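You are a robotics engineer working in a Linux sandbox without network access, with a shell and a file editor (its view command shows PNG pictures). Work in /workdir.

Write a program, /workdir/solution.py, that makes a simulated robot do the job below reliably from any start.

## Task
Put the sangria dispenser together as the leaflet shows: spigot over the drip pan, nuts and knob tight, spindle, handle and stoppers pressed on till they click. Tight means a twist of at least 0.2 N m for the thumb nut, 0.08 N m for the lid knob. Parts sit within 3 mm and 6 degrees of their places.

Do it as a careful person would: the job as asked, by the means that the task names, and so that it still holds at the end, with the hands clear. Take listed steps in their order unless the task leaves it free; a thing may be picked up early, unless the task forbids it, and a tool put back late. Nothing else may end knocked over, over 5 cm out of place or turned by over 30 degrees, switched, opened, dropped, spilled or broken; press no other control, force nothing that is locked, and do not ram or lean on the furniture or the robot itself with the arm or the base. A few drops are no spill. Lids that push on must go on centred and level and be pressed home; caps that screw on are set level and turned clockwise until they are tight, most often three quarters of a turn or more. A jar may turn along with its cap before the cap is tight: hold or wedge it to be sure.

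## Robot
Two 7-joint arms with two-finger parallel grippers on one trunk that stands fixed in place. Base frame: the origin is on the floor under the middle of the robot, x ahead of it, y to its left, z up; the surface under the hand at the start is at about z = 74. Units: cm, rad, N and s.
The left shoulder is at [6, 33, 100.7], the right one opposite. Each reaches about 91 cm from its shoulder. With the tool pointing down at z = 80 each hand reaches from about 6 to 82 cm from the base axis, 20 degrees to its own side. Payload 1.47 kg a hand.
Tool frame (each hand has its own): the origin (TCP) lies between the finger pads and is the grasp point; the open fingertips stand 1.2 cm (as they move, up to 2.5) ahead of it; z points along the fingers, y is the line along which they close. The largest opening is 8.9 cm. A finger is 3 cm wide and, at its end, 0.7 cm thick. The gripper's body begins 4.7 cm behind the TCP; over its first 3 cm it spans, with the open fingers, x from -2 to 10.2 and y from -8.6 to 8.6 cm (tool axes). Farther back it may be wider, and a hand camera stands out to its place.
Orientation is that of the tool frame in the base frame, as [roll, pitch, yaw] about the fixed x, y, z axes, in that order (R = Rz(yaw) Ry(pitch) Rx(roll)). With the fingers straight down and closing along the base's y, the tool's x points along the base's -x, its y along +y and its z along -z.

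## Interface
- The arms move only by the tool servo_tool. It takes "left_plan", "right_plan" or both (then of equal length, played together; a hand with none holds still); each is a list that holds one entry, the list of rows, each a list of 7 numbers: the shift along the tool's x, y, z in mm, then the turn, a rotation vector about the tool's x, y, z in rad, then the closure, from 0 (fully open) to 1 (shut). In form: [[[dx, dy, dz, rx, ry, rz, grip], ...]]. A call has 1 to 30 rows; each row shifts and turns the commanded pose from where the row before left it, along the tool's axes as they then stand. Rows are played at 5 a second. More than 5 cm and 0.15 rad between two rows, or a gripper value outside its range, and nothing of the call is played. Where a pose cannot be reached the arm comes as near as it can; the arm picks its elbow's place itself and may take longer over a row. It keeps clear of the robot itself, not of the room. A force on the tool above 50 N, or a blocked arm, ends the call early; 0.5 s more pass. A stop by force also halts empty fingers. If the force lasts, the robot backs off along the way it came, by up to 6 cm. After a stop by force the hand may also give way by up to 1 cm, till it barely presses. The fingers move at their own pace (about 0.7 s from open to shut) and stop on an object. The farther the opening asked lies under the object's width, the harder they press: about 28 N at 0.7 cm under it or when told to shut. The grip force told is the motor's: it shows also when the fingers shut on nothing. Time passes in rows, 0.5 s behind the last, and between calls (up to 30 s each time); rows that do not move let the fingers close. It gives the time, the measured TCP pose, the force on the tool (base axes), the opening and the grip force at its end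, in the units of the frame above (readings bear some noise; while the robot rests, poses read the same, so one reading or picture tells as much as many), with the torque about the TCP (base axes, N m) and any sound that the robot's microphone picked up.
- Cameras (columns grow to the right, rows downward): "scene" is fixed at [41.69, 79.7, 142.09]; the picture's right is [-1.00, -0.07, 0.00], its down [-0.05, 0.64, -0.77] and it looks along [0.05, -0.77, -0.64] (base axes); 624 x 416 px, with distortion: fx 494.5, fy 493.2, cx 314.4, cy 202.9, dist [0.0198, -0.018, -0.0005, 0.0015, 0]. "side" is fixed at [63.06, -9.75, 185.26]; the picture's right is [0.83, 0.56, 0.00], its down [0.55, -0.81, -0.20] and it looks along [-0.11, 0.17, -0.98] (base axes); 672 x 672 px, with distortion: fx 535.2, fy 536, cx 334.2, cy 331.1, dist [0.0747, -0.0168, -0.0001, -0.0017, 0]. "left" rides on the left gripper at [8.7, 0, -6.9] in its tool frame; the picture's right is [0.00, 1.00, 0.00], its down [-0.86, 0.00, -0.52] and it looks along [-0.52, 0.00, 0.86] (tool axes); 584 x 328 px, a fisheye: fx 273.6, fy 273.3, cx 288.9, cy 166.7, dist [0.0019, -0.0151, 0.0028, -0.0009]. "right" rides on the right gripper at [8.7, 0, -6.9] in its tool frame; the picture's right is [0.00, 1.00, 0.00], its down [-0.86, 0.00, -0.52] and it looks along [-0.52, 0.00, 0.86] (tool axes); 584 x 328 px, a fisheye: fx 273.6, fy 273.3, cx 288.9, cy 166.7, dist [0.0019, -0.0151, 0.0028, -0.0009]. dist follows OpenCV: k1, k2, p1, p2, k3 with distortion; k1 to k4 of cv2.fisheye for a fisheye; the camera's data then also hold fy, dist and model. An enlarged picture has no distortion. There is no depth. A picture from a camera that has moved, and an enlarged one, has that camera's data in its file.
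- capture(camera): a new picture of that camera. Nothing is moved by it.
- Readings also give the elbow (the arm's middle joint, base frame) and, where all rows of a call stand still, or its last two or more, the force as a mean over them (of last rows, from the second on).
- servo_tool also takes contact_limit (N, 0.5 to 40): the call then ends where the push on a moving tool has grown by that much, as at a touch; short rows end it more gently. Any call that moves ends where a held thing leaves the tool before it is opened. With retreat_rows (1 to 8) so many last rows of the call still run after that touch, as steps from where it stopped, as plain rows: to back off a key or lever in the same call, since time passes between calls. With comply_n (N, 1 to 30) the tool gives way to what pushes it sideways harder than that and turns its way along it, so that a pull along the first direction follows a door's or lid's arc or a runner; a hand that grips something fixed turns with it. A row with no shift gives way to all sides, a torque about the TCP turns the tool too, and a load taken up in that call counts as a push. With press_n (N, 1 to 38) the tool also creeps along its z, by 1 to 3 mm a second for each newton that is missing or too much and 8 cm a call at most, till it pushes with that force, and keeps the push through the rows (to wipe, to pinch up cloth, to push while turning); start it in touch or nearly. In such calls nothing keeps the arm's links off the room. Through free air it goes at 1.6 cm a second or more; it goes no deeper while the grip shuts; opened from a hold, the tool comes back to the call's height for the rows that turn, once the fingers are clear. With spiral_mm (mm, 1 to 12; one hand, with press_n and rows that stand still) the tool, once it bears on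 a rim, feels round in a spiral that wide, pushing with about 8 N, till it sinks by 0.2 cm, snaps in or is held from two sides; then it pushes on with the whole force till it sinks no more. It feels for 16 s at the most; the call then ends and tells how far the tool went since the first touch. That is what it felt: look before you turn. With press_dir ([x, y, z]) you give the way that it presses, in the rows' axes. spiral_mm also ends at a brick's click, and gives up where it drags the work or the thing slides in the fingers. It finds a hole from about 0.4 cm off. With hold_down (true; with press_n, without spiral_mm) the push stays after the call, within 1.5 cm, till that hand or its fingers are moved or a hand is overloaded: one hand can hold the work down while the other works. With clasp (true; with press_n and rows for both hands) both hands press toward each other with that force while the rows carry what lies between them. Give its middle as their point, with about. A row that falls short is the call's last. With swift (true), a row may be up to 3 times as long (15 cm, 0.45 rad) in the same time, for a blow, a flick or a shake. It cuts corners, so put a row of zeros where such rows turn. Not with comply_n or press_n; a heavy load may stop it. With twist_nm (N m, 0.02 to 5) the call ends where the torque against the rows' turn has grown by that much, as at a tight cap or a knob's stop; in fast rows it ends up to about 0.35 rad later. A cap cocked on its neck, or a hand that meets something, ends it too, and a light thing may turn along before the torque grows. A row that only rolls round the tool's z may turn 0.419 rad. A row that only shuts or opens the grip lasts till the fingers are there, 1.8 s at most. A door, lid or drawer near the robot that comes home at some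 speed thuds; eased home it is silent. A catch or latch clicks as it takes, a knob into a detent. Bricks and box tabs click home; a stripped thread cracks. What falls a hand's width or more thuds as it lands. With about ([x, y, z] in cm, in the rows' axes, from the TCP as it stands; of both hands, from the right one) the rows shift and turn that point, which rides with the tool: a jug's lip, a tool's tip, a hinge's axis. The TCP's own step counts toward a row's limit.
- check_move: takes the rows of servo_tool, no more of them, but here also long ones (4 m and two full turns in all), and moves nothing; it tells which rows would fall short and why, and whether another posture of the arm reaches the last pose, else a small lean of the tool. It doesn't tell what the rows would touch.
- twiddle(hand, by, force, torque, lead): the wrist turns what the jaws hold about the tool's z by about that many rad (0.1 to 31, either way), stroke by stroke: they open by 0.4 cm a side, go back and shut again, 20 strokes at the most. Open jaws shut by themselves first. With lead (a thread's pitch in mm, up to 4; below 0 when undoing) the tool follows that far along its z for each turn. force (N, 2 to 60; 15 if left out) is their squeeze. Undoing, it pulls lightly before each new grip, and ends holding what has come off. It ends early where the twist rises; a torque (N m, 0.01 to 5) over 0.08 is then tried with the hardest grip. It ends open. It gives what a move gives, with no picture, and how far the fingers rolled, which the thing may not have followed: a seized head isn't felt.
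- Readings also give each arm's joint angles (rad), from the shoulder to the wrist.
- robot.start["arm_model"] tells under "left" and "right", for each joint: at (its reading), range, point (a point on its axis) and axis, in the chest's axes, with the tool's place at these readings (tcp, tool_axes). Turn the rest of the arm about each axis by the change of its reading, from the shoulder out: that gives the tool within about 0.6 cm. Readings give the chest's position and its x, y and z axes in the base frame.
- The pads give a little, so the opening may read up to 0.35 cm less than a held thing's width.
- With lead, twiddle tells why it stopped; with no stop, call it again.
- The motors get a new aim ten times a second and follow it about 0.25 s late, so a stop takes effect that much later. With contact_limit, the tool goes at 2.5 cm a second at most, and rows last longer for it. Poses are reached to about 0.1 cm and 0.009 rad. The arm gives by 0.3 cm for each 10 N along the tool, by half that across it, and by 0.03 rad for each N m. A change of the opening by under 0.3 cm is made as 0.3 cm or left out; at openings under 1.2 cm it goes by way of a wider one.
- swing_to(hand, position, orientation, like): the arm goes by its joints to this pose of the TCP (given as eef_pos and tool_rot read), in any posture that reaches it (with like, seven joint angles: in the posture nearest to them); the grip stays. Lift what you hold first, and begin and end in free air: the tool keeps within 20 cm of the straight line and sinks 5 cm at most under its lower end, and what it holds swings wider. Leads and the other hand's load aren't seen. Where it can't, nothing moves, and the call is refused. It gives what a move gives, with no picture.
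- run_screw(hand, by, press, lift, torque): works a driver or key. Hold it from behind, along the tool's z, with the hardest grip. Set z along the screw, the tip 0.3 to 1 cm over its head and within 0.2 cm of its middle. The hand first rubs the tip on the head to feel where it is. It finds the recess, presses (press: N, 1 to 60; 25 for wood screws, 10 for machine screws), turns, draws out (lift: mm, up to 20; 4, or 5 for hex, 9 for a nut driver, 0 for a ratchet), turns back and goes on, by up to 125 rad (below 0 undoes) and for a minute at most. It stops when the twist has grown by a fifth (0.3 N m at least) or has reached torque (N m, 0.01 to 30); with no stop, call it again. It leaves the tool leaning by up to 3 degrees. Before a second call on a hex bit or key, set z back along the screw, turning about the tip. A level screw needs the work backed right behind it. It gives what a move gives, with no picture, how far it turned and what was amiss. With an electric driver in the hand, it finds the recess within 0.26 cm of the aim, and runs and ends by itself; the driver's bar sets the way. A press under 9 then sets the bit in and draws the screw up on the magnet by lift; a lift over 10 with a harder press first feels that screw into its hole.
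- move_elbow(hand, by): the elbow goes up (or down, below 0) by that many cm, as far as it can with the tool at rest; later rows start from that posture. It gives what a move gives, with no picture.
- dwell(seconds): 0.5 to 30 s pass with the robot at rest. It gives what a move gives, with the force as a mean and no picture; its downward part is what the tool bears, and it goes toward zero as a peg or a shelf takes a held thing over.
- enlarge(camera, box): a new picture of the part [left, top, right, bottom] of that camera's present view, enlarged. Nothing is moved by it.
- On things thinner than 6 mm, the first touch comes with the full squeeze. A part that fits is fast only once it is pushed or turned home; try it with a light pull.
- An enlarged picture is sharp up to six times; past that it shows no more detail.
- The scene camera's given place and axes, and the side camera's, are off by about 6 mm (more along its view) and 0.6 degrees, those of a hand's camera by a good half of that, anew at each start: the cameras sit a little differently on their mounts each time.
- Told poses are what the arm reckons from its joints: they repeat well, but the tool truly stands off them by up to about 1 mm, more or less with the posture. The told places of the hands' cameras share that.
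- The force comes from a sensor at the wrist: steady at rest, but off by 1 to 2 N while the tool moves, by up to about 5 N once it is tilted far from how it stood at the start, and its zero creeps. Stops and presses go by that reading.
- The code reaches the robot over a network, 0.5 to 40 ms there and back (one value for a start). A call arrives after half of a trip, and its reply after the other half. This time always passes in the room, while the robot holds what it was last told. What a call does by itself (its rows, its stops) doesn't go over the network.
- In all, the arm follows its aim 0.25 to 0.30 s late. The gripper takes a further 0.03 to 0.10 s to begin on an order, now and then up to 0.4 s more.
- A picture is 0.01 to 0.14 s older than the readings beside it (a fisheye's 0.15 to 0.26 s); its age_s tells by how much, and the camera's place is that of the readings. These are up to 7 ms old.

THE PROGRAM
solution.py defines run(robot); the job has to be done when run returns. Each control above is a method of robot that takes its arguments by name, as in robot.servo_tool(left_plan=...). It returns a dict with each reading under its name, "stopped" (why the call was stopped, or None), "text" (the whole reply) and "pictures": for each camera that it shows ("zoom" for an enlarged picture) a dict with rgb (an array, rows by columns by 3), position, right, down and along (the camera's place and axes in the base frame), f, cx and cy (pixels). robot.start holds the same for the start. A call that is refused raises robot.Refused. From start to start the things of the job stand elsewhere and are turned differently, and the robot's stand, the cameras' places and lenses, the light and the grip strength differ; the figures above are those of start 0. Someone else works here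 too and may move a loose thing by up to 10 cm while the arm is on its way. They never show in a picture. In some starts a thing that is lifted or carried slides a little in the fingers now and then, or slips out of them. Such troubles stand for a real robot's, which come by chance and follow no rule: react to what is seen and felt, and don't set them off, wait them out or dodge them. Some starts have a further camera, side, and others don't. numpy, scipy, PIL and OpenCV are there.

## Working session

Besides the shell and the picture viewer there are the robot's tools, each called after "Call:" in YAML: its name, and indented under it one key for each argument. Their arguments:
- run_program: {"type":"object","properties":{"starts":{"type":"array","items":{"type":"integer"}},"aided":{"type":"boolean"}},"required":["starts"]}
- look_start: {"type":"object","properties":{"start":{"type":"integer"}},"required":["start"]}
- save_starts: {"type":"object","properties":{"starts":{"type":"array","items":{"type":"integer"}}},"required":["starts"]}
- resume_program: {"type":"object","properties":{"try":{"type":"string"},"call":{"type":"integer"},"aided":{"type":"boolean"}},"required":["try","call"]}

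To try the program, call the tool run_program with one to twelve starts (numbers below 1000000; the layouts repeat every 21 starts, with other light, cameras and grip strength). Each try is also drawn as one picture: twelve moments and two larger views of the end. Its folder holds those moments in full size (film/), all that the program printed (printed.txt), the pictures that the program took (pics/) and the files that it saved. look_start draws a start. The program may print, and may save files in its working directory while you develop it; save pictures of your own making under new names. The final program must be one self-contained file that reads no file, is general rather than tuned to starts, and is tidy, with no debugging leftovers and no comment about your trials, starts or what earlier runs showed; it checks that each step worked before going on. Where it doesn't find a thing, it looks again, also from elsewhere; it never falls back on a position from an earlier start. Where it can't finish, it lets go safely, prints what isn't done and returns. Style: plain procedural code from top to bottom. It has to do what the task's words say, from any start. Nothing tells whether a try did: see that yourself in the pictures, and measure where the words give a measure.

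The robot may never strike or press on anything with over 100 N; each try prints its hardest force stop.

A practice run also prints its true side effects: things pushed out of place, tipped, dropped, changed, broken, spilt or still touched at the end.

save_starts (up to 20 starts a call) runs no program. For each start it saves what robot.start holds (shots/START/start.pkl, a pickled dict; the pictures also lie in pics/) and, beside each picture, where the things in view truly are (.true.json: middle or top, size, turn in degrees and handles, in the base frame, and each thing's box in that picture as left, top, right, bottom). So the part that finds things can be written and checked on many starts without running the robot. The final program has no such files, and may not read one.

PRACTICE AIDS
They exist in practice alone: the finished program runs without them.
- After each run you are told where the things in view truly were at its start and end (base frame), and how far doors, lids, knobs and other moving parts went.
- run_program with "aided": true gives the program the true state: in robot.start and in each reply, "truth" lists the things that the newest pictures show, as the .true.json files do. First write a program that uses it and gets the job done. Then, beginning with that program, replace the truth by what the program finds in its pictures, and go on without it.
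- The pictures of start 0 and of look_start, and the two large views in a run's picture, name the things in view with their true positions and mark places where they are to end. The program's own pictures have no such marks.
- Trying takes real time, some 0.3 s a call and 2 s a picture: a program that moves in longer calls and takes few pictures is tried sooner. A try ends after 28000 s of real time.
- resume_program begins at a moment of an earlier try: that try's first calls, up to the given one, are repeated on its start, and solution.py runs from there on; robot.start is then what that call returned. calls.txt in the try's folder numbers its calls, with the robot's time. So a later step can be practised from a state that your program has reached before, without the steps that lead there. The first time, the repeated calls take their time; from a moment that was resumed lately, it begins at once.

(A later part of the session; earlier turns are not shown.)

```bash
cd /workdir && cat src/h_plan.py
```

```text
# ---------------------------------------------------------------- planning grasps

def grip(low, width, lean, x=0.0, y=0.0, headings=(0,), spare=2.0, cost=0.0):
    """Where fingers take an upright part: how low their tips go, how far the tool may lean, how much wider they come."""
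    return [dict(at=(x, y, low), heading=heading, width=width, lean=lean, spare=spare, cost=cost) for heading in headings]


ACROSS = (np.pi / 2, -np.pi / 2)
GRIPS = {
    "base": grip(1.35, 1.3, 0.2, x=11.6, headings=ACROSS),
    "leg": grip(6.2, 2.6, 1.1),
    "shelf": grip(0.25, 3.05, 0.3, x=6.95, headings=ACROSS),
    "nut": grip(0.35, 2.75, 0.9),
    "grate": grip(0.85, 4.8, 0.1, headings=ACROSS[:1]) + grip(0.25, 4.8, 0.9, headings=ACROSS[:1])
    + grip(0.25, 4.8, 1.1, y=-2.8, headings=ACROSS[:1], cost=1),
    "pan": grip(0.3, 5.6, 0.9, headings=ACROSS[:1]),
    "pan with grate": grip(0.3, 5.6, 0.7, headings=ACROSS[:1])
    + grip(1.0, 3.85, 0.25, y=3.29, headings=(0, np.pi), spare=0.9),
    "jar": [one for a in np.arange(16) * np.pi / 8
            for one in grip(12.6, 0.6, 0.4, 5.9 * np.cos(a), 5.9 * np.sin(a), a + np.array(ACROSS), spare=2.4)],
    "spindle": grip(1.85, 2.4, 0.3),
    "handle": grip(1.7, 1.95, 0.6),
    "ice tube": grip(10.95, 4.4, 0.7) + grip(8.5, 4.4, 1.2),
    "basket": grip(10.95, 4.4, 0.7) + grip(8.5, 4.4, 1.2),
    "blue stopper": grip(0.95, 4.4, 0.9),
    "red stopper": grip(0.95, 4.4, 0.9),
    "knob": grip(1.5, 3.15, 0.9),
    "lid": grip(1.95, 0.8, 1.0),
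    "lid with knob": grip(3.3, 3.15, 0.9),
}
BACK = 8.0  # how far from a grasp the tool stops to look, and withdraws to


def fingertips(point, heading, lean, width, corner):
    """The tool's pose with its fingertips at a point, which lies so far along their edge."""
    return frame(point) @ pointing(heading, lean) @ frame((-corner, 0, -tip(width)))


def reaching(low, heading, lean, width):
    """The tool's pose with the lowest corner of its fingertips as deep as a point, and near it."""
    corner = -np.clip(3 * lean, -1, 1)
    return fingertips(low + UP * (1.5 - abs(corner)) * abs(np.sin(lean)), heading, lean, width, corner)


def grasps(part):
    """The ways to take a part as it lies, each with the tool's pose in the part's frame."""
    name = " with ".join(member["kind"] for member in family(part))
    found = []
    for one in GRIPS[name]:
        if part["pose"][2, 2] > 0.9:
            leans = [lean for lean in (0, 0.08, 0.16, 0.25, 0.35, 0.45, 0.6, 0.75, 0.9, 1.0, 1.1, 1.2) if lean <= one["lean"]]
            for lean in sorted({*leans, *np.negative(leans)}):
                pose = reaching(np.array(one["at"]), one["heading"], lean, one["width"])
                found.append(dict(one, pose=pose, cost=one["cost"] + abs(lean) * (1 + 0.3 * (lean < 0))))
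            continue
        height = apply(part["pose"], one["at"])[2] - TABLE
        for tilt in np.arange(-0.9, 1.1, 0.15):
            for side in (1, -1):
                lean = side * (np.arccos(part["pose"][2, 2]) - tilt)
                corner = side * np.sign(tilt) * np.clip(1.5 - (height - 0.25) / max(abs(np.sin(tilt)), 0.01), 0, 1.2)
                pose = fingertips(one["at"], one["heading"], lean, one["width"], corner)
                found.append(dict(one, pose=pose, cost=0.5 * (tilt ** 2 + lean ** 2)))
    return found


def symmetries(part, pose):
    """The turns about a part's axis that leave it the same. On its side, those that keep the jaws level."""
    count = KINDS[part["kind"]]["fold"] or 24
    if abs(pose[2, 2]) < 0.9:
        return np.array([spin(np.arctan2(pose[2, 1], pose[2, 0]) + angle) for angle in (0, np.pi)])
    return np.array([spin(2 * np.pi * i / count) for i in range(count)])


def rate(hand, ways, width, solids, own=(), other_arm=None):
    """The cost of each of many ways (rows of tool poses), and the posture in which it begins.

    The fingers have to keep clear of the solids, and the rest of the arm of those of own as well.
    """
    cost, first = np.full(len(ways), np.inf), np.zeros((len(ways), 7))
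    wrists = apply(ways, [0, 0, -24.7]) - state[hand]["points"][0]
    index = np.flatnonzero((np.linalg.norm(wrists, axis=-1).max(1) < 72.5) & (ways[..., 2, 2].max(1) < -0.3))
    if other_arm is None:
        other_arm = whole_arm(other(hand), state[other(hand)]["home"])
    fingers = placed_balls(ways[index], finger_balls(width))
    fingers = gap(fingers, solids[1:]).min(1) * ((fingers[..., 2] - fingers[..., 3]).min((1, 2)) > TABLE + 0.12)
    index, fingers = index[fingers > 0.08], fingers[fingers > 0.08]
    body = placed_balls(ways[index], body_balls(width))
    body = np.minimum(gap(body, solids), np.minimum(gap(body, own) + 1, gap_between(body, other_arm))).min(1)
    index, extra = index[body > 0.2], (0.15 / (fingers + 0.1) + 0.3 / (np.abs(body) + 0.1))[body > 0.2]
    joints, least = None, np.ones(len(index))
    for k in range(ways.shape[1]):
        joints, room = solve(hand, ways[index, k], joints)
        arm = arm_balls(hand, joints)
        fits = (room > 0.08) & (np.abs(joints[:, 6]) < 2.85)
        fits &= np.minimum(gap(arm, solids), gap_between(arm, other_arm)) > 0
        if k == 0:
            first[index] = joints
        index, extra, joints, least = index[fits], extra[fits], joints[fits], np.minimum(least, room)[fits]
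    cost[index] = extra + 0.06 / least + 0.04 * np.abs(first[index, 6])
    return cost, first


def rate_grasps(hand, options, ways_of, spare, solids, own_of):
    """For each grasp, the best of its ways: (cost, index, first posture)."""
    best = [None] * len(options)
    for width in {one["width"] + spare(one) for one in options}:
        chosen = [i for i, one in enumerate(options) if one["width"] + spare(one) == width]
        ways = np.array([ways_of(options[i]) for i in chosen])
        cost, joints = rate(hand, ways.reshape(-1, *ways.shape[2:]), min(width, OPEN), solids, own_of)
        for i, costs, postures in zip(chosen, cost.reshape(len(chosen), -1), joints.reshape(len(chosen), -1, 7)):
            best[i] = costs.min(), costs.argmin(), postures[costs.argmin()]
    return best


def backed(tools, by):
    return tools @ frame((0, 0, -by))


def picks(hand, part, options):
    """For each grasp, the best way to take a part off the table with it."""
    turns = part["pose"] @ symmetries(part, part["pose"])

    def ways_of(one):
        tools = turns @ one["pose"]
        return np.stack([backed(tools, by) for by in (BACK, 4, 2, 0)] + [shifted(tools, 4 * UP)], 1)

    return rate_grasps(hand, options, ways_of, lambda one: one["spare"], obstacles(*family(part)), solids_of([part]))


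def goal_pose(goal):
    return goal["on"]["pose"] @ goal["at"] if goal["on"] else goal["at"]


def way_down(hand, goal, tilt, heights):
    """A part's poses at some heights above a goal. High up, its top may be tilted toward the shoulder."""
    seat = goal_pose(goal)
    axis = np.cross(UP, unit((state[hand]["points"][0] - seat[:3, 3]) * [1, 1, 0]))
    return np.array([frame(seat[:3, 3] + height * UP, axis * tilt * np.clip((height - 4) / 12, 0, 1))
                     @ shifted(seat, -seat[:3, 3]) for height in heights])


def places(hand, part, options, goal, tilt=0.0):
    """For each grasp, the best way to put a part in its place with it."""
    down = way_down(hand, goal, tilt, np.linspace(goal["lift"], goal["short"], 2 + int(goal["lift"] / 2.5)))
    turns = symmetries(part, down[-1])
    sweep = [down[-1] @ spin(-angle) for angle in (0.5, 1.0, 1.5, 2.0) if goal["twist"]]

    def ways_of(one):
        tools = np.array([*down, *sweep]) @ (turns @ one["pose"])[:, None]
        tools = np.concatenate([tools, *[backed(tools[:, -1:], by) for by in (2, 4, BACK)]], 1)
        return shifted(tools, 1000 * UP * (-tools[:, -1:, 2, 2:3] < np.cos(goal["lean"] + 0.03)))

    return rate_grasps(hand, options, ways_of, lambda one: 0.8, obstacles(*family(part)), [])


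def cheapest(jobs):
    return min((job for job in jobs if job and np.isfinite(job["cost"])), key=lambda job: job["cost"], default=None)


def placing(hand, part, options, goal):
    """For each grasp, the best way to put a part in its place with it."""
    ways = [[dict(cost=cost + tilt, tilt=tilt, above=joints, turn=symmetries(part, goal_pose(goal))[turn])
             for cost, turn, joints in places(hand, part, options, goal, tilt)]
            for tilt in ((0.0, 0.2, 0.4) if goal["lift"] > 15 else (0.0,))]
    return [min(tilted, key=lambda way: way["cost"]) for tilted in zip(*ways)]


def plan(part, goal=None):
    """The best way to take a part and put it in its place in one go, or None. With no goal, just to take it."""
    options, jobs = grasps(part), []
    for hand in HANDS:
        useful = [(one, pick) for one, pick in zip(options, picks(hand, part, options)) if np.isfinite(pick[0])]
        ways = placing(hand, part, [one for one, _ in useful], goal) if goal else [dict(cost=0, turn=np.eye(4))] * len(useful)
        for (one, (cost, turn, joints)), way in zip(useful, ways):
            turn = symmetries(part, part["pose"])[turn]
            jobs.append(dict(one | way, part=part, goal=goal, hand=hand, joints=joints, pose=turn @ one["pose"],
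                             turn=way["turn"] @ inverse(turn), cost=cost + one["cost"] + way["cost"]))
    return cheapest(jobs)


def new_goal(kind, on, at, entry=0.0, lift=None, short=0.0, lean=1.2, force=5.0, twist=0.0, turns=0.0, click=0.0):
    """A place for a kind of part, on another part or on the table.

    The part comes down from lift above its place, first meets the other one at entry, and is let down to within
    short of it with force. The tool leans by lean at the most. From there the part is screwed till the twist
    is reached, or pressed with up to click N.
    """
    return dict(kind=kind, on=on, at=at, entry=entry, lift=lift or entry + 2.3, short=short, lean=lean, force=force,
                twist=twist, turns=turns, click=click, turned=0.0, heard=0, part=None, done=False)


def free_spots(radius, solids):
    """Places on the table with room for a part and the fingers, the handiest first."""
    x0, x1, y0, y1 = table_area()
    grid = np.dstack(np.meshgrid(np.arange(x0 + radius + 2.5, x1, 2.0), np.arange(y0 + radius + 2.5, y1 - radius - 2.5, 2.0)))
    grid = at_height(grid.reshape(-1, 2), TABLE + 1)
    room = np.min([distance(grid + z * UP, solids, 30.0) + z / 3 for z in (0, 3, 12)], axis=0) - radius
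    reach = np.array([np.linalg.norm((grid - state[hand]["points"][0])[:, :2], axis=1) for hand in HANDS])
    cost = 6 / np.clip(room, 0.1, 8) + np.maximum(reach.max(0) - 60, 0) / 15 + np.abs(reach.min(0) - 42).clip(8) / 10
    spots = []
    for i in np.argsort(cost):
        if room[i] > 1.5 and reach[:, i].min() < 72 and all(np.linalg.norm(grid[i, :2] - spot) > 6 for spot in spots):
            spots.append(grid[i, :2])
    return spots[:14]


def table_goals(part):
    """Ways to set a part down on the table, the handiest first."""
    shape, area = KINDS[part["kind"]], table_area()
    solids = [(pose, [*solid[:7], 0, 0]) for pose, solid in obstacles(*family(part))[1:] + state["reserved"]]
    points = apply(inverse(part["pose"]), part_points([part]))
    spots = free_spots(max(np.ptp(points[:, :2], axis=0).min() / 2, 2.0), solids)
    rests = shape.get("rests", [STANDING])
    for rest in [rests[0]] + [rest for rest in rests[1:] if abs(rest[2, 2]) < 0.9 and part["pose"][2, 2] < 0.9]:
        span = 2 * np.pi / (shape["fold"] or 1) if shape["fold"] or abs(rest[2, 2]) < 0.9 else 0.1
        for pose in [frame((*spot, TABLE), (0, 0, yaw)) @ rest for spot in spots for yaw in np.arange(0, span, np.pi / 4)]:
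            placed = apply(pose, points)
            inside = (placed[:, :2] > area[0::2] + 1).all() and (placed[:, :2] < area[1::2] - 1).all()
            if inside and distance(placed, solids).min() > 1.2:
                yield new_goal(part["kind"], None, pose, lift=3.0)


def plan_move_aside(part, then):
    """A way to set a part down on the table at a place from which then finds a good plan, or None."""
    pose, found = part["pose"], []
    for goal in table_goals(part):
        move_part(part, goal["at"])
        onward = then()
        move_part(part, pose)
        first = onward and plan(part, goal)
        if first:
            found.append(dict(first, cost=first["cost"] + 2 * onward["cost"]))
        if len(found) == 5:
            break
    return cheapest(found)
```

```bash
cd /workdir && cat src/i_skills.py
```

```text
# ---------------------------------------------------------------- taking and placing

SEEN = 0.3  # the share of a part's edges that a picture has to show


def look_at(hand, part):
    """Views that show as much of a part as the hand's camera can from where it is."""
    middle, radius = extent(part)
    sideways = radius * tool_pose(hand)[:3, 1]
    return [look(hand, middle + share * sideways, radius + 2) for share in ((0,) if radius < 8.5 else (-0.5, 0.5))]


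def refit(part, views, spread, pivot=None, enough=SEEN):
    """Corrects the pose of a part and of what is on it, if some views show enough of it. Gives the share shown."""
    pose, quality = fit(family(part), views, known_parts(*family(part)), spread, pivot)
    log("refit", part["kind"], round(quality, 2), quality > enough, (pose - part["pose"])[:3, 3], rotvec(pose @ inverse(part["pose"])))  # DEV
    if quality > enough:
        move_part(part, pose)
    return quality


def grab(job):
    """Looks at a loose part once more and grips it."""
    hand, part = job["hand"], job["part"]
    set_opening(hand, job["width"] + job["spare"])
    travel(hand, job["joints"])
    views = look_at(hand, part)
    part["lost"] = any(refit(member, views, loose_spread(member["kind"], member["pose"], 0.3)) < SEEN
                       for member in family(part))
    if part["lost"]:
        raise Trouble(f"the {part['kind']} is not where it was")
    top = family(part)[-1]
    tool = top["pose"] @ inverse(top["at"]) @ job["pose"]
    touched = move(hand, backed(tool, 5), backed(tool, 1.4), step=1, contact_limit=4)
    for aside in () if touched else (0, 0.17, -0.17):
        centre(hand, [0, 0, 1.4], apply(tool, [0, aside, 0]))
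        move(hand, shifted(tool_pose(hand), 1.4 * tool[:3, 2]), step=0.3, contact_limit=4)
        if (inverse(tool) @ tool_pose(hand))[2, 3] > -0.25:
            set_opening(hand, 0)
            break
        log("caught", (inverse(tool) @ tool_pose(hand))[:3, 3])  # DEV
    log("take", part["kind"], hand, touched, reading(hand, "width"), job["width"], (inverse(tool) @ tool_pose(hand))[:3, 3])  # DEV
    if abs(reading(hand, "width") + 0.05 - job["width"]) > 0.4:
        part["lost"] = True
        set_opening(hand, job["width"] + job["spare"])
        move(hand, backed(tool, BACK))
        raise Trouble(f"the fingers missed the {part['kind']}")
    pose = inverse(tool_pose(hand)) @ part["pose"]
    pose[1, 3] -= apply(pose, job["pose"][:3, 3])[1]
    state[hand]["held"] = dict(part=part, pose=pose, width=float(reading(hand, "width")), origin=part["pose"])


def loosen(hand):
    """Opens the fingers a little from what they hold."""
    held, state[hand]["held"] = state[hand]["held"], None
    set_opening(hand, (held["width"] if held else reading(hand, "width")) + 0.9)


def let_go(hand):
    loosen(hand)
    move(hand, backed(tool_pose(hand), 2), backed(tool_pose(hand), BACK))


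def aim(hand, goal):
    """Sees whether the held part has slid or turned in the fingers, and where the part that is to take it stands.

    One view tells distances poorly, so along the line of sight the part is taken to have slid only downward.
    """
    held, host, tool = state[hand]["held"], goal["on"], tool_pose(hand)
    part, views = held["part"], look_at(hand, held["part"])
    jaws = frame(tool[:3, 3], (0, 0, np.arctan2(-tool[0, 1], tool[1, 1])))
    quality = refit(part, views, [0.3, 0.1, 0.6, 0, 0, 0], jaws)
    refit(part, views, [0.3, 0.1, 0.5, 0.08, 0.1, 0.02], jaws, max(quality + 0.08, SEEN))
    slid = (part["pose"] @ inverse(held["pose"]) - tool)[:3, 3]
    sight = unit(extent(part)[0] - camera(views[0])[:3, 3])
    weighted = sight * [1, 1, 0.1]
    move_part(part, shifted(part["pose"], -sight * (weighted @ slid) / (weighted @ sight)))
    log("slid", (part["pose"] @ inverse(held["pose"]) - tool)[:3, 3], "sight", sight)  # DEV
    held["pose"] = inverse(tool) @ part["pose"]
    if host:
        seat = goal_pose(goal)[:3, 3]
        views.append(look(hand, seat, 12))
        spread = [0.3, 0.3, 0, 0, 0, 0.02 * bool(KINDS[host["kind"]]["fold"])]
        if refit(host, views, spread, frame(seat)) < SEEN and not host["on"]:
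            host["lost"] = True
            raise Trouble(f"the {host['kind']} is not where it was")


def height_over(part, goal):
    return (part["pose"] - goal_pose(goal))[2, 3]


def push_down(hand, force):
    """The options of a call that pushes straight down."""
    return dict(press_n=force, press_dir=(-UP @ tool_pose(hand)[:3, :3]).tolist())


def sink(hand, part, goal):
    """Lets a held part straight down till it bears on something, slowly where that is to be expected."""
    heights = [height_over(part, goal)]
    while heights[-1] > goal["short"] - 0.5:
        near = min(abs(heights[-1] - goal["entry"]), abs(heights[-1] - goal["short"])) < 0.7
        heights.append(heights[-1] - (0.14 if near else 0.5))
    move(hand, *[shifted(tool_pose(hand), (height - heights[0]) * UP) for height in heights], contact_limit=goal["force"])
    log("sink", part["kind"], (part["pose"] - goal_pose(goal))[:3, 3], reading(hand, "wrist_force"))  # DEV


def lower(job):
    """Lets the held part down to its goal, feeling for the way in where it catches. Tells whether it got there."""
    hand, part, goal = job["hand"], job["part"], job["goal"]
    held = state[hand]["held"]["pose"]
    heights = np.linspace(goal["lift"], goal["entry"] + 0.6, 2 + int(2 * (goal["lift"] - goal["entry"])))
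    tools = way_down(hand, goal, job["tilt"], heights) @ job["turn"] @ inverse(held)
    over = goal_pose(goal)[:3, 3] + heights[-1] * UP
    seated = goal["short"] + np.clip(0.45 * (goal["entry"] - goal["short"]), 0.3, 0.8)
    probes = [0.17 * np.array([np.cos(angle), np.sin(angle), 0]) for angle in np.arange(5) * 0.8 * np.pi]
    move(hand, tools[0])
    if not move(hand, *tools[1:], contact_limit=goal["force"]):
        centre(hand, held[:3, 3], over)
        spirals = 2
        for _ in range(8):
            sink(hand, part, goal)
            if height_over(part, goal) < seated:
                return True
            if height_over(part, goal) < goal["entry"] - 1:
                continue
            if goal["force"] >= 5 and spirals:
                spirals -= 1
                play(hand, np.zeros((3, 6)), spiral_mm=4, **push_down(hand, 8))
            elif goal["force"] < 5 and probes:
                centre(hand, held[:3, 3], over + probes.pop())
            else:
                break
    rise = max(goal["entry"] + 0.6 - height_over(part, goal), 0)
    move(hand, shifted(tool_pose(hand), rise * UP), *tools[heights > height_over(part, goal) + rise][::-3], tools[0], step=1)
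    return False


def put(job):
    """Carries the held part to its goal and lets it down there."""
    hand, part, goal = job["hand"], job["part"], job["goal"]
    travel(hand, job["above"])
    for _ in range(3):
        aim(hand, goal)
        if lower(job):
            return
    raise Trouble(f"the {part['kind']} does not go into its place")


def set_down(hand):
    """Puts what a hand holds back on the table: where it was, or on a free spot."""
    held = state[hand]["held"]
    part, option = held["part"], dict(pose=inverse(held["pose"]), width=held["width"])
    for goal in [new_goal(part["kind"], None, held["origin"], lift=3.0), *table_goals(part)]:
        job = cheapest(placing(hand, part, [option], goal))
        if job:
            put(dict(job, hand=hand, part=part, goal=goal))
            return let_go(hand)
    raise Trouble(f"there is no room to set the {part['kind']} down")


def mount(part, goal):
    """Notes that a part is in its place."""
    move_part(part, goal_pose(goal))
    part.update(on=goal["on"], at=goal["at"])
    goal["part"] = part


def judge(part, goal, views):
    """Notes what some views show of a part at its goal: that it is in place, sits askew, or is not there."""
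    host, seat = goal["on"], goal_pose(goal)
    part["on"] = goal["part"] = None
    move_part(part, seat)
    refit(host, views, loose_spread(host["kind"], host["pose"], 0.3), frame(seat[:3, 3]))
    move_part(part, goal_pose(goal))
    quality = refit(part, views, [0, 0, 0.7, 0, 0, 0.06 * bool(KINDS[part["kind"]]["fold"])])
    rise, askew = height_over(part, goal), abs(yaw_of(inverse(goal_pose(goal)) @ part["pose"]))
    log("check", part["kind"], round(quality, 2), rise, askew)  # DEV
    part["lost"] = quality < SEEN or rise < -0.6
    if not part["lost"] and not goal["twist"] and rise < 0.5 + goal["short"] * bool(goal["click"]) and askew < 0.07:
        mount(part, goal)


def inspect(part, goal, hand=None):
    """Sees whether a part is in its place: from where a hand is, and in case of doubt from two more sides."""
    middle, radius = extent(new_part(part["kind"], goal_pose(goal)))
    if hand:
        judge(part, goal, look_at(hand, part) + [look(hand, middle, 12)])
    if not hand or goal["part"] is None:
        move_part(part, goal_pose(goal))
        part["lost"] = False
        judge(part, goal, look_around(middle, radius + 4, 2, seen=[*family(part), goal["on"]]))


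# ---------------------------------------------------------------- screwing and pressing

def free_roll(hand, part, way):
    """How far the upright tool can roll round a part, clockwise (1) or counterclockwise (-1)."""
    angles = np.arange(0.1, 5.8, 0.1)
    joints = reading(hand, "joint angles") + np.outer(way * roll_sign(hand) * angles, np.eye(7)[6])
    free = gap(placed_balls(links(hand, joints)[1], body_balls(reading(hand, "width"))), obstacles(*family(part))) > 0.1
    return 0.1 * np.argmin(np.r_[free & (np.abs(joints[:, 6]) < 2.85), False])


def roll(hand, angle, pace, **options):
    """Rolls the upright tool, by pace a row at the most. Tells how far it went, and whether it was stopped."""
    tool, count = tool_pose(hand), int(abs(angle) / pace) + 1
    stopped = play(hand, [[0, 0, 0, 0, 0, angle / count]] * count, **options)["stopped"]
    return angle / 2 + wrap(yaw_of(inverse(tool) @ tool_pose(hand)) - angle / 2), bool(stopped)


def screw(hand, part, goal):
    """Screws the held part down, stroke by stroke, till two strokes in a row meet the twist."""
    state[hand]["held"], width, stops = None, reading(hand, "width"), 0
    seat = np.r_[tool_pose(hand)[:2, 3], goal_pose(goal)[2, 3] + GRIPS[part["kind"]][0]["at"][2] + 0.1]
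    for _ in range(30):
        quick = goal["turns"] - goal["turned"]
        stroke = min(free_roll(hand, part, 1), quick if quick > 1 else 6)
        went, stopped = roll(hand, stroke, 0.41 if quick > 1 else 0.12, twist_nm=goal["twist"], **push_down(hand, goal["force"]))
        goal["turned"] += went
        log("stroke", went, stopped, goal["turned"], tool_pose(hand)[:3, 3] + [0, 0, -tip(width)] - seat, reading(hand, "wrist_force"), reading(hand, "torque"), reading(hand, "width"))  # DEV
        seat[:2] = (seat[:2] + tool_pose(hand)[:2, 3]) / 2
        if abs(reading(hand, "width") - width) > 0.4 or goal["turned"] > 2 * goal["turns"]:
            break
        if stopped and goal["turned"] < 0.7 * goal["turns"]:
            goal["turned"] += roll(hand, -min(free_roll(hand, part, -1), 3), 0.3, twist_nm=2 * goal["twist"])[0]
            continue
        stops = stops + 1 if stopped else 0
        if stops == 2:
            move_part(goal["on"], shifted(goal["on"]["pose"], (seat - goal_pose(goal)[:3, 3]) * [1, 1, 0]))
            return mount(part, goal)
        loosen(hand)
        roll(hand, -min(free_roll(hand, part, -1), 1.6 if stopped else 6), 0.41)
        centre(hand, [0, 0, tip(width)], seat)
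        set_opening(hand, 0)
    let_go(hand)
    raise Trouble(f"the {part['kind']} does not get tight")


def touches(hand, points, edge, solids, other_arm=None):
    """Ways to set the shut fingertips on one of some points, best first. Leaning ones use their edge if asked to."""
    poses = np.array([fingertips(point, heading, lean, 0, -1.5 * edge * np.sign(lean)) for point in points
                      for heading in np.arange(16) * np.pi / 8 for lean in (0, 0.1, -0.1, 0.2, -0.2, 0.3, -0.3, 0.45, -0.45)])
    cost, joints = rate(hand, np.stack([shifted(poses, by * UP) for by in (4, 2, 0)], 1), 0, solids, other_arm=other_arm)
    cost += 2 * np.arccos(np.minimum(-poses[:, 2, 2], 1))
    return [dict(hand=hand, cost=cost[i], joints=joints[i], pose=poses[i]) for i in np.argsort(cost) if np.isfinite(cost[i])]


def top_of(part):
    return apply(part["pose"], [0, 0, KINDS[part["kind"]]["solids"][-1][3]])


def plan_press(part):
    """How a hand is to press a part home and, for the spigot's parts, how the other one keeps the jar from tipping."""
    jar = part["on"] if part["on"]["kind"] == "jar" else None
    pairs = []
    for hand in HANDS:
        for press in touches(hand, [top_of(part)], part["kind"] != "spindle", obstacles(part))[:12:3]:
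            if jar:
                rim = apply(jar["pose"], [(5.95 * np.cos(a), 5.95 * np.sin(a), 16.9) for a in np.linspace(1.9, 4.38, 5)])
                hold = cheapest(touches(other(hand), rim, False, obstacles(), whole_arm(hand, press["joints"])))
                press = hold and dict(press, hold=hold, cost=press["cost"] + 0.5 * hold["cost"])
            pairs.append(press)
    if not any(pairs):
        raise Trouble(f"the {part['kind']} is out of reach")
    return cheapest(pairs)


def descend(hand, depth, force):
    """Goes slowly down till the tool pushes with a force. Tells whether it does."""
    return move(hand, shifted(tool_pose(hand), -depth * UP), step=0.12, contact_limit=force)


def press_home(goal):
    """Presses a part with the shut fingertips till it clicks."""
    part = goal["part"]
    for hand in HANDS:
        set_opening(hand, 0)
    press = plan_press(part)
    hand, hold = press["hand"], press.get("hold")
    if hold:
        travel(hold["hand"], hold["joints"])
    travel(hand, press["joints"], alone=not hold)
    try:
        if hold:
            move(hold["hand"], shifted(hold["pose"], 0.5 * UP))
            descend(hold["hand"], 2.5, 3)
            play(hold["hand"], np.zeros((8, 6)), hold_down=True, **push_down(hold["hand"], 15))
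        pose = shifted(press["pose"], (goal["entry"] + 0.3) * UP)
        move(hand, pose)
        for share in (0.6, 0.8, 1):
            centre(hand, [0, 0, tip(0)], apply(pose, [0, 0, tip(0)]))
            descend(hand, goal["entry"] + 2.2, share * goal["click"])
            log("press", part["kind"], (tool_pose(hand) - press["pose"])[:3, 3], reading(hand, "wrist_force"), state["heard"], goal["heard"])  # DEV
            move(hand, pose)
            if state["heard"] > goal["heard"]:
                return
    finally:
        for one in filter(None, (press, hold)):
            move(one["hand"], shifted(one["pose"], 4 * UP), contact_limit=30)
    inspect(part, goal)
    raise Trouble(f"the {part['kind']} does not click")
```

```bash
cd /workdir && cat src/y_steps.py src/z_run.py dev/devhead.py dev/mock.py
```

```text
# ---------------------------------------------------------------- the job

def leaflet_steps():
    """The places of all parts, in the leaflet's order."""
    base, jar, pan, lid = (named(kind)[0] for kind in ("base", "jar", "pan", "lid"))
    rods = sorted(((STAND_X + x, y) for x, y in CORNERS), key=lambda rod: -apply(base["pose"], [*rod, 0])[0])
    steps = [new_goal("base", None, base["pose"])]
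    steps += [new_goal("leg", base, frame((*rod, 1.8)), entry=12.5, force=6) for rod in rods]
    steps += [new_goal("shelf", base, frame((STAND_X, 0, 11.3)), entry=3.0, force=6)]
    steps += [new_goal("nut", base, frame((*rod, 12.7)), entry=1.6, short=0.8, lean=0, twist=0.3, turns=36) for rod in rods]
    steps += [new_goal("grate", pan, frame((0, 0, 0.2)), entry=1.4, short=0.7, force=3),
              new_goal("pan", base, frame((8.05, 0, 1.2)), entry=0.6),
              new_goal("jar", base, frame((STAND_X, 0, 11.9)), entry=0.8, lift=3.5, force=6),
              new_goal("spindle", jar, frame((SPIGOT_X, 0, 2.6)), entry=1.8, short=0.8, force=3, click=30),
              new_goal("handle", jar, frame((SPIGOT_X, 0, 5.23)), entry=1.0, short=0.3, force=3, click=30)]
    steps += [new_goal(kind, jar, frame((0, y, 1.3)), entry=0.75, lift=16.2, force=4)
              for kind, y in (("ice tube", -2.75), ("basket", 2.75))]
    steps += [new_goal(kind, named(tube)[0], frame((0, 0, 11.4)), entry=0.8, lift=4.8, short=0.2, click=38)
              for kind, tube in (("blue stopper", "ice tube"), ("red stopper", "basket"))]
    steps += [new_goal("knob", lid, frame((0, 0, 1.8)), entry=1.2, short=0.5, lean=0, force=13, twist=0.13, turns=16.5),
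              new_goal("lid", jar, frame((0, 0, 15.2)), entry=0.8, force=15)]
    place_base(steps)
    return steps


def loose(kind):
    return [part for part in named(kind) if part["on"] is None]


def best_plan(goal):
    """The best way to bring one of the loose parts of its kind to a goal in one go, or None."""
    return cheapest(plan(part, goal) for part in loose(goal["kind"]))


def access(goal):
    """The best way to put a part at a goal, wherever it lay; None if there is none."""
    part = loose(goal["kind"])[0]
    options = grasps(part)
    return cheapest(dict(cost=way["cost"] + one["cost"]) for hand in HANDS
                    for one, way in zip(options, placing(hand, part, options, goal)))


def loose_parts():
    return [part for part in known_parts() if part["on"] is None and part["kind"] in LOOSE]


def imagine_gone(parts, question):
    """The answer to a question, asked as if some parts were not on the table."""
    for part in parts:
        move_part(part, shifted(part["pose"], -50 * UP))
    answer = question()
    for part in parts:
        move_part(part, shifted(part["pose"], 50 * UP))
    return answer


def move_neighbour(points, then, keep=()):
    """A way to move aside one of the loose parts near some points that keep then from finding a plan, or None."""
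    near = sorted(without(loose_parts(), keep), key=lambda part: cdist(part_points([part]), points).min())[:6]
    if not imagine_gone(near, then):
        return None
    for part in sorted(near[::-1], key=lambda part: extent(part)[1] < 8):
        if imagine_gone(without(near, [part]), then):
            near = without(near, [part])
    for part in near:
        job = plan(part) and plan_move_aside(part, lambda: imagine_gone(without(near, [part]), then))
        if job:
            return job
    return None


def clear_away(part, then):
    """A way to move a part aside, or first one that keeps the hands from it; None if there is none."""
    if plan(part):
        return plan_move_aside(part, then) or plan_move_aside(part, lambda: plan(part))
    return move_neighbour([part["pose"][:3, 3]], lambda: plan(part), [part])


def next_job(goal):
    """The next thing to do for a goal: to put its part there, or first to move that or another part."""
    parts, host = loose(goal["kind"]), goal["on"]
    if not access(goal):
        parts = [host] if host["on"] is None and host["kind"] in LOOSE else []
        then, places = (lambda: access(goal)), [goal_pose(goal)[:3, 3]]
    else:
        job = best_plan(goal)
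        if job:
            return job
        then, places = (lambda: best_plan(goal)), [part["pose"][:3, 3] for part in parts]
    for part in parts:
        job = plan(part) and plan_move_aside(part, then)
        if job:
            return job
    job = move_neighbour(places, then, [host, *loose(goal["kind"])]) or parts and clear_away(parts[0], then)
    if not job:
        raise Trouble(f"there is no way to bring the {goal['kind']} to its place")
    return job


def foresee(steps, kind, question):
    """The answer to a question about the next goal of a kind, asked as things will stand when its turn comes."""
    things = state["parts"] + steps
    saved = [dict(thing) for thing in things]
    for goal in steps:
        if goal["part"] is None and goal["kind"] == kind:
            break
        if goal["part"] is None:
            mount(loose(goal["kind"])[0], goal)
    answer = question(goal)
    for thing, was in zip(things, saved):
        thing.update(was)
    return answer


def cut_off(steps, part):
    """Whether the finished steps will keep the hands from a part, even with its neighbours out of the way."""
    return not foresee(steps, part["kind"], lambda _: imagine_gone(without(loose_parts(), [part]), lambda: plan(part)))


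def place_base(steps):
    """Sets where the base is to stand: so near that upright tools reach its rods, and the parts behind it."""
    base, goal = named("base")[0], steps[0]
    rods = apply(base["pose"], [(STAND_X + x, y, 0) for x, y in CORNERS])
    far = cdist(rods[:, :2], [state[hand]["points"][0][:2] for hand in HANDS]).min(1).max()
    most = min(part_points([base])[:, 0].min() - table_area()[0] - 1, 11)
    places = [shifted(base["pose"], [-by, 0, 0]) for by in (min(1.1 * (far - 65), most) * (far > 67), most)]
    stuck = [part for part in loose_parts() if part["pose"][0, 3] > base["pose"][0, 3] and not plan(part)]
    counts = []
    for goal["at"] in places:
        counts.append(sum(cut_off(steps, part) and not foresee(steps, "leg", lambda _: plan(part)) for part in stuck))
    goal["at"] = places[np.argmin(counts)]


def plan_slide(base, goal):
    """The best way to slide the base to a goal, or None."""
    options, shift, jobs = grasps(base), (goal["at"] - base["pose"])[:3, 3], []

    def ways_of(one):
        tool = base["pose"] @ one["pose"]
        return np.array([[backed(tool, BACK), backed(tool, 4), *(shifted(tool, share * shift) for share in (0, 0.3, 0.7, 1)),
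                          backed(shifted(tool, shift), BACK)]])

    for hand in HANDS:
        rated = rate_grasps(hand, options, ways_of, lambda one: one["spare"], obstacles(base), solids_of([base]))
        jobs += [dict(one, part=base, goal=goal, hand=hand, joints=joints, cost=cost + one["cost"])
                 for one, (cost, _, joints) in zip(options, rated)]
    return cheapest(jobs)


def first_job(steps):
    """The next thing to do before the stand is built: to bring the base nearer, and the parts that it would cut off."""
    base, goal = named("base")[0], steps[0]
    parts = loose_parts()

    def rescue(part):
        return clear_away(part, lambda: foresee(steps, part["kind"], lambda later: plan(part, later)))

    if np.linalg.norm((goal["at"] - base["pose"])[:2, 3]) > 1.5:
        state["reserved"] = [(pose, slab(0, 1.8, 13.3, 9.5, x=1.0)) for pose in (base["pose"], goal["at"])]
        ahead = [part for part in parts if distance(part_points([part]), state["reserved"][1:]).min() < 0
                 and distance(part_points([part]), solids_of([new_part("base", goal["at"])])).min() < 2.5]
        job = rescue(ahead[0]) if ahead else plan_slide(base, goal) or move_neighbour(
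            [apply(goal["at"], [12, 0, 0])], lambda: plan_slide(base, goal))
        if job:
            return job
    state["reserved"], goal["at"] = [], base["pose"]
    for part in [part for part in parts if not part["judged"]]:
        later = foresee(steps, part["kind"], lambda _: plan(part))
        now = later and later["cost"] > 1.6 and plan(part)
        job = (now and later["cost"] > now["cost"] + 0.7 or not later and cut_off(steps, part)) and rescue(part)
        part["judged"] = not job or job["part"] is part
        if job:
            return job
    return None


def carry_out(job):
    """Takes a part and puts it on another one or on the table. The base is slid."""
    hand, part, goal = job["hand"], job["part"], job["goal"]
    log("JOB", part["kind"], "->", goal["on"] and goal["on"]["kind"], job["hand"], "cost", job["cost"], "tilt", job.get("tilt"), "lean", np.arccos(min(1, -(part["pose"] @ job["pose"])[2, 2])), part["pose"][:3, 3], goal_pose(goal)[:3, 3])  # DEV
    grab(job)
    goal["heard"] = state["heard"]
    if part["kind"] == "base":
        move(hand, shifted(tool_pose(hand), (goal["at"] - part["pose"])[:3, 3]), step=0.5, contact_limit=30)
        goal["at"] = level(shifted(part["pose"], (TABLE - part["pose"][2, 3]) * UP))
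    elif not move(hand, shifted(tool_pose(hand), 4 * UP), step=1, contact_limit=12):
        put(job)
        goal["turned"] = 0.0
    elif not goal["turned"]:
        let_go(hand)
        raise Trouble(f"the {part['kind']} is stuck")
    if goal["twist"]:
        screw(hand, part, goal)
    let_go(hand)
    if not goal["on"]:
        move_part(part, goal["at"])
        refit(part, look_at(hand, part), loose_spread(part["kind"], part["pose"], 0.4))
    elif not goal["twist"]:
        inspect(part, goal, hand)
        if goal["part"] is None:
            raise Trouble(f"the {part['kind']} is not seen in its place")


def recover(goal):
    """Frees the hands after trouble, and finds the parts that are no longer where they were."""
    for hand in HANDS:
        if state[hand]["held"]:
            set_down(hand)
    for part in state["parts"]:
        over = goal["on"] and part["kind"] == goal["kind"] and np.linalg.norm((part["pose"] - goal_pose(goal))[:2, 3]) < 1.5
        if part["lost"] and over:
            inspect(part, goal)
        if part["lost"]:
            locate(part)


def do_step(goal):
    """Brings a part to its place, with whatever has to be moved for that. Tries again after trouble."""
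    troubles = 0
    for _ in range(25):
        try:
            recover(goal)
            if goal["part"] is not None:
                return press_home(goal) if goal["click"] else None
            job = next_job(goal) if goal["on"] else first_job(state["steps"])
            if job:
                carry_out(job)
            else:
                mount(named("base")[0], goal)
        except Trouble as trouble:
            log("TROUBLE", trouble)  # DEV
            dump(f"t{state['ncall']}")  # DEV
            troubles += 1
            if troubles == 5:
                raise
    raise Trouble(f"the {goal['kind']} cannot be brought to its place")


def assemble():
    for i, goal in enumerate(state["steps"]):
        if goal["done"]:  # DEV
            continue  # DEV
        dump(f"s{i}")  # DEV
        log("STEP", i, goal["kind"], "cpu", round(_time.process_time()), _time.strftime("%H:%M:%S"))  # DEV
        do_step(goal)
        goal["done"] = True


def clear_hand(hand):
    """Sets down what a hand still holds, and takes it away from the table."""
    try:
        if state[hand]["held"]:
            set_down(hand)
        park(hand)
    except (Trouble, state["robot"].Refused) as trouble:
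        print(f"The {hand} hand could not go back as planned: {trouble}.")
        if state[hand]["held"]:
            move(hand, shifted(tool_pose(hand), (TABLE - 1 - part_points(carried(hand))[:, 2].min()) * UP), contact_limit=4)
        loosen(hand)
        move(hand, backed(tool_pose(hand), BACK), contact_limit=10)


def run(robot):
    state.update(robot=robot, read=dict(robot.start), heard=0, steps=[])
    read_arms(robot.start)
    for hand, y in zip(HANDS, (48, -48)):
        state[hand]["home"] = solve(hand, shifted(pointing(0, 0.1), [30, y, 114]))[0][0]
    try:
        survey()
        state["steps"] = leaflet_steps()
        assemble()
        print("The dispenser is assembled.")
    except Exception as trouble:
        log(_tb.format_exc())  # DEV
        left = ", ".join(goal["kind"] for goal in state["steps"] if not goal["done"])
        print(f"Stopped: {trouble}. Not done: {left or 'all steps'}.")
    for hand in sorted(HANDS, key=lambda hand: not state[hand]["held"]):
        clear_hand(hand)
    dump("end")  # DEV


import time as _time, pickle as _pickle, traceback as _tb  # DEV
_LOG = []  # DEV
def log(*a):  # DEV
    np.set_printoptions(precision=3, suppress=True, linewidth=200)  # DEV
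    line = "%.0f/%d " % (state["read"].get("clock", 0), state.get("ncall", 0)) + " ".join(("%.3f" % x) if isinstance(x, (float, np.floating)) else str(x) for x in a)  # DEV
    with open("log.txt", "a") as f: f.write(line + "\n")  # DEV
def dump(name):  # DEV
    _pickle.dump({k: v for k, v in state.items() if k not in ("robot", "views")} | dict(read={k: v for k, v in state["read"].items() if k != "pictures"}), open(name + ".pkl", "wb"))  # DEV
def trace(name, arguments, reply):  # DEV
    state["ncall"] = state.get("ncall", 0) + 1  # DEV
    hand = arguments.get("hand") or arguments.get("camera") or ("left" if "left_plan" in arguments else "right" if "right_plan" in arguments else None)  # DEV
    text = ""  # DEV
    if hand in HANDS:  # DEV
        opt = {k: v for k, v in arguments.items() if k not in ("left_plan", "right_plan", "hand", "like", "position", "orientation", "camera")}  # DEV
        text = " ".join(str(x) for x in (hand[0], len(arguments.get(hand + "_plan", [[]])[0]), opt or "", *[k[0] + str(state["read"][hand + "_" + k]) for k in ("eef_pos", "tool_rot", "wrist_force", "torque", "width")]))  # DEV
        text += " | " + " ".join(l[:150] for l in reply["text"].split("\n") if name != "enlarge" and not l.startswith(("left_", "right_", "chest", "clock", "left joints allow", "right joints allow")))  # DEV
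    with open("trace.txt", "a") as f: f.write("%d %.1f %s %s\n" % (state["ncall"], state["read"]["clock"], name[:5], text))  # DEV
def reload(robot, f, n):  # DEV
    state.update(_pickle.load(open(f, "rb")))  # DEV
    state.update(robot=robot); state["read"].update(robot.start); state.setdefault("heard", 0)  # DEV
    for p in state["parts"]: p.setdefault("at", np.eye(4))  # DEV
    for h in HANDS: state[h].setdefault("lens", _pickle.load(open(f"/workdir/shots/{n % 21}/start.pkl", "rb"))["pictures"][h])  # DEV
exec(open('/workdir/dev/off.py').read())
def log(*a):
    if VERBOSE: print(*a)
def trace(*a): pass
def dump(*a): pass
VERBOSE=False
class Mock:
    class Refused(Exception): pass
    def __init__(s,n):
        s.start=pickle.load(open(f'/workdir/shots/{n%21}/start.pkl','rb'));s.r={k:v for k,v in s.start.items() if k!='pictures'};s.swings=0
    def put(s,h,q):
        T=links(h,q)[1];s.r[h+'_joint angles']=list(q);s.r[h+'_eef_pos']=list(T[:3,3]);s.r[h+'_tool_rot']=list(Rotation.from_matrix(T[:3,:3]).as_euler('xyz'))
    def swing_to(s,hand,position,orientation,like):
        s.r['clock']+=0.7+np.abs(np.array(like)-s.r[hand+'_joint angles']).max()/0.89;s.put(hand,np.array(like));s.swings+=1;return dict(s.r)
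    def dwell(s,seconds): return dict(s.r)
def boot(n):
    robot=Mock(n);state.clear();state.update(robot=robot,read=dict(robot.start));read_arms(robot.start)
    for hand, y in zip(HANDS, (48, -48)):
        state[hand]["home"] = solve(hand, shifted(pointing(0, 0.1), [30, y, 114]))[0][0]
    return robot
def restore(f,n):
    robot=Mock(n);state.clear();state.update(pickle.load(open(f,'rb')));state['robot']=robot;robot.r=dict(state['read']);return robot
def shots(run):
    """call number -> view, from a run's trace"""
    out={};fs=sorted(glob.glob(run+'/pics/*_zoom.png'),key=lambda f:int(os.path.basename(f).split('_')[0]))
    n=sum(l.split()[2]=='enlar' for l in open(run+'/trace.txt'));fs=fs[-n:]
    for l in open(run+'/trace.txt'):
        t=l.split()
        if t[2]=='enlar':
            f=fs[len(out)]
            out[int(t[0])]=(f,'left' if t[3]=='l' else 'right',float(l.split(' w')[-1].split()[0]))
    return out
def confirms(run,kind):
    sh=shots(run);res=[]
    for l in open(run+'/log.txt'):
        if ' confirm '+kind in l:
            c=int(l.split()[0].split('/')[1]);res.append([loadv(*sh[k]) for k in sorted(k for k in sh if k<=c)[-2:]])
    return res
def crop(v,p,size=300,r=None,draw=True):
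    m,rad=extent(p);c=project(v,m[None])[0];h=int((r or rad*1.25)*v['f']/np.linalg.norm(camera(v)[:3,3]-m));c=np.clip(c,h,583-h).astype(int)
    return overlay(v,[p] if draw else [],size/(2*h),[c[0]-h,c[1]-h,c[0]+h,c[1]+h])[:size,:size]
def runof(n): return f'runs/013_start{n}' if n in (0,1,3,6,7,8,9) else f'runs/018_start{n}' if n in (14,16,17,18,19) else f'runs/015_start{n}'
def survey_views(n,count=16):
    sh=shots(runof(n));return [loadv(*sh[k]) for k in sorted(sh)[:count]]
```

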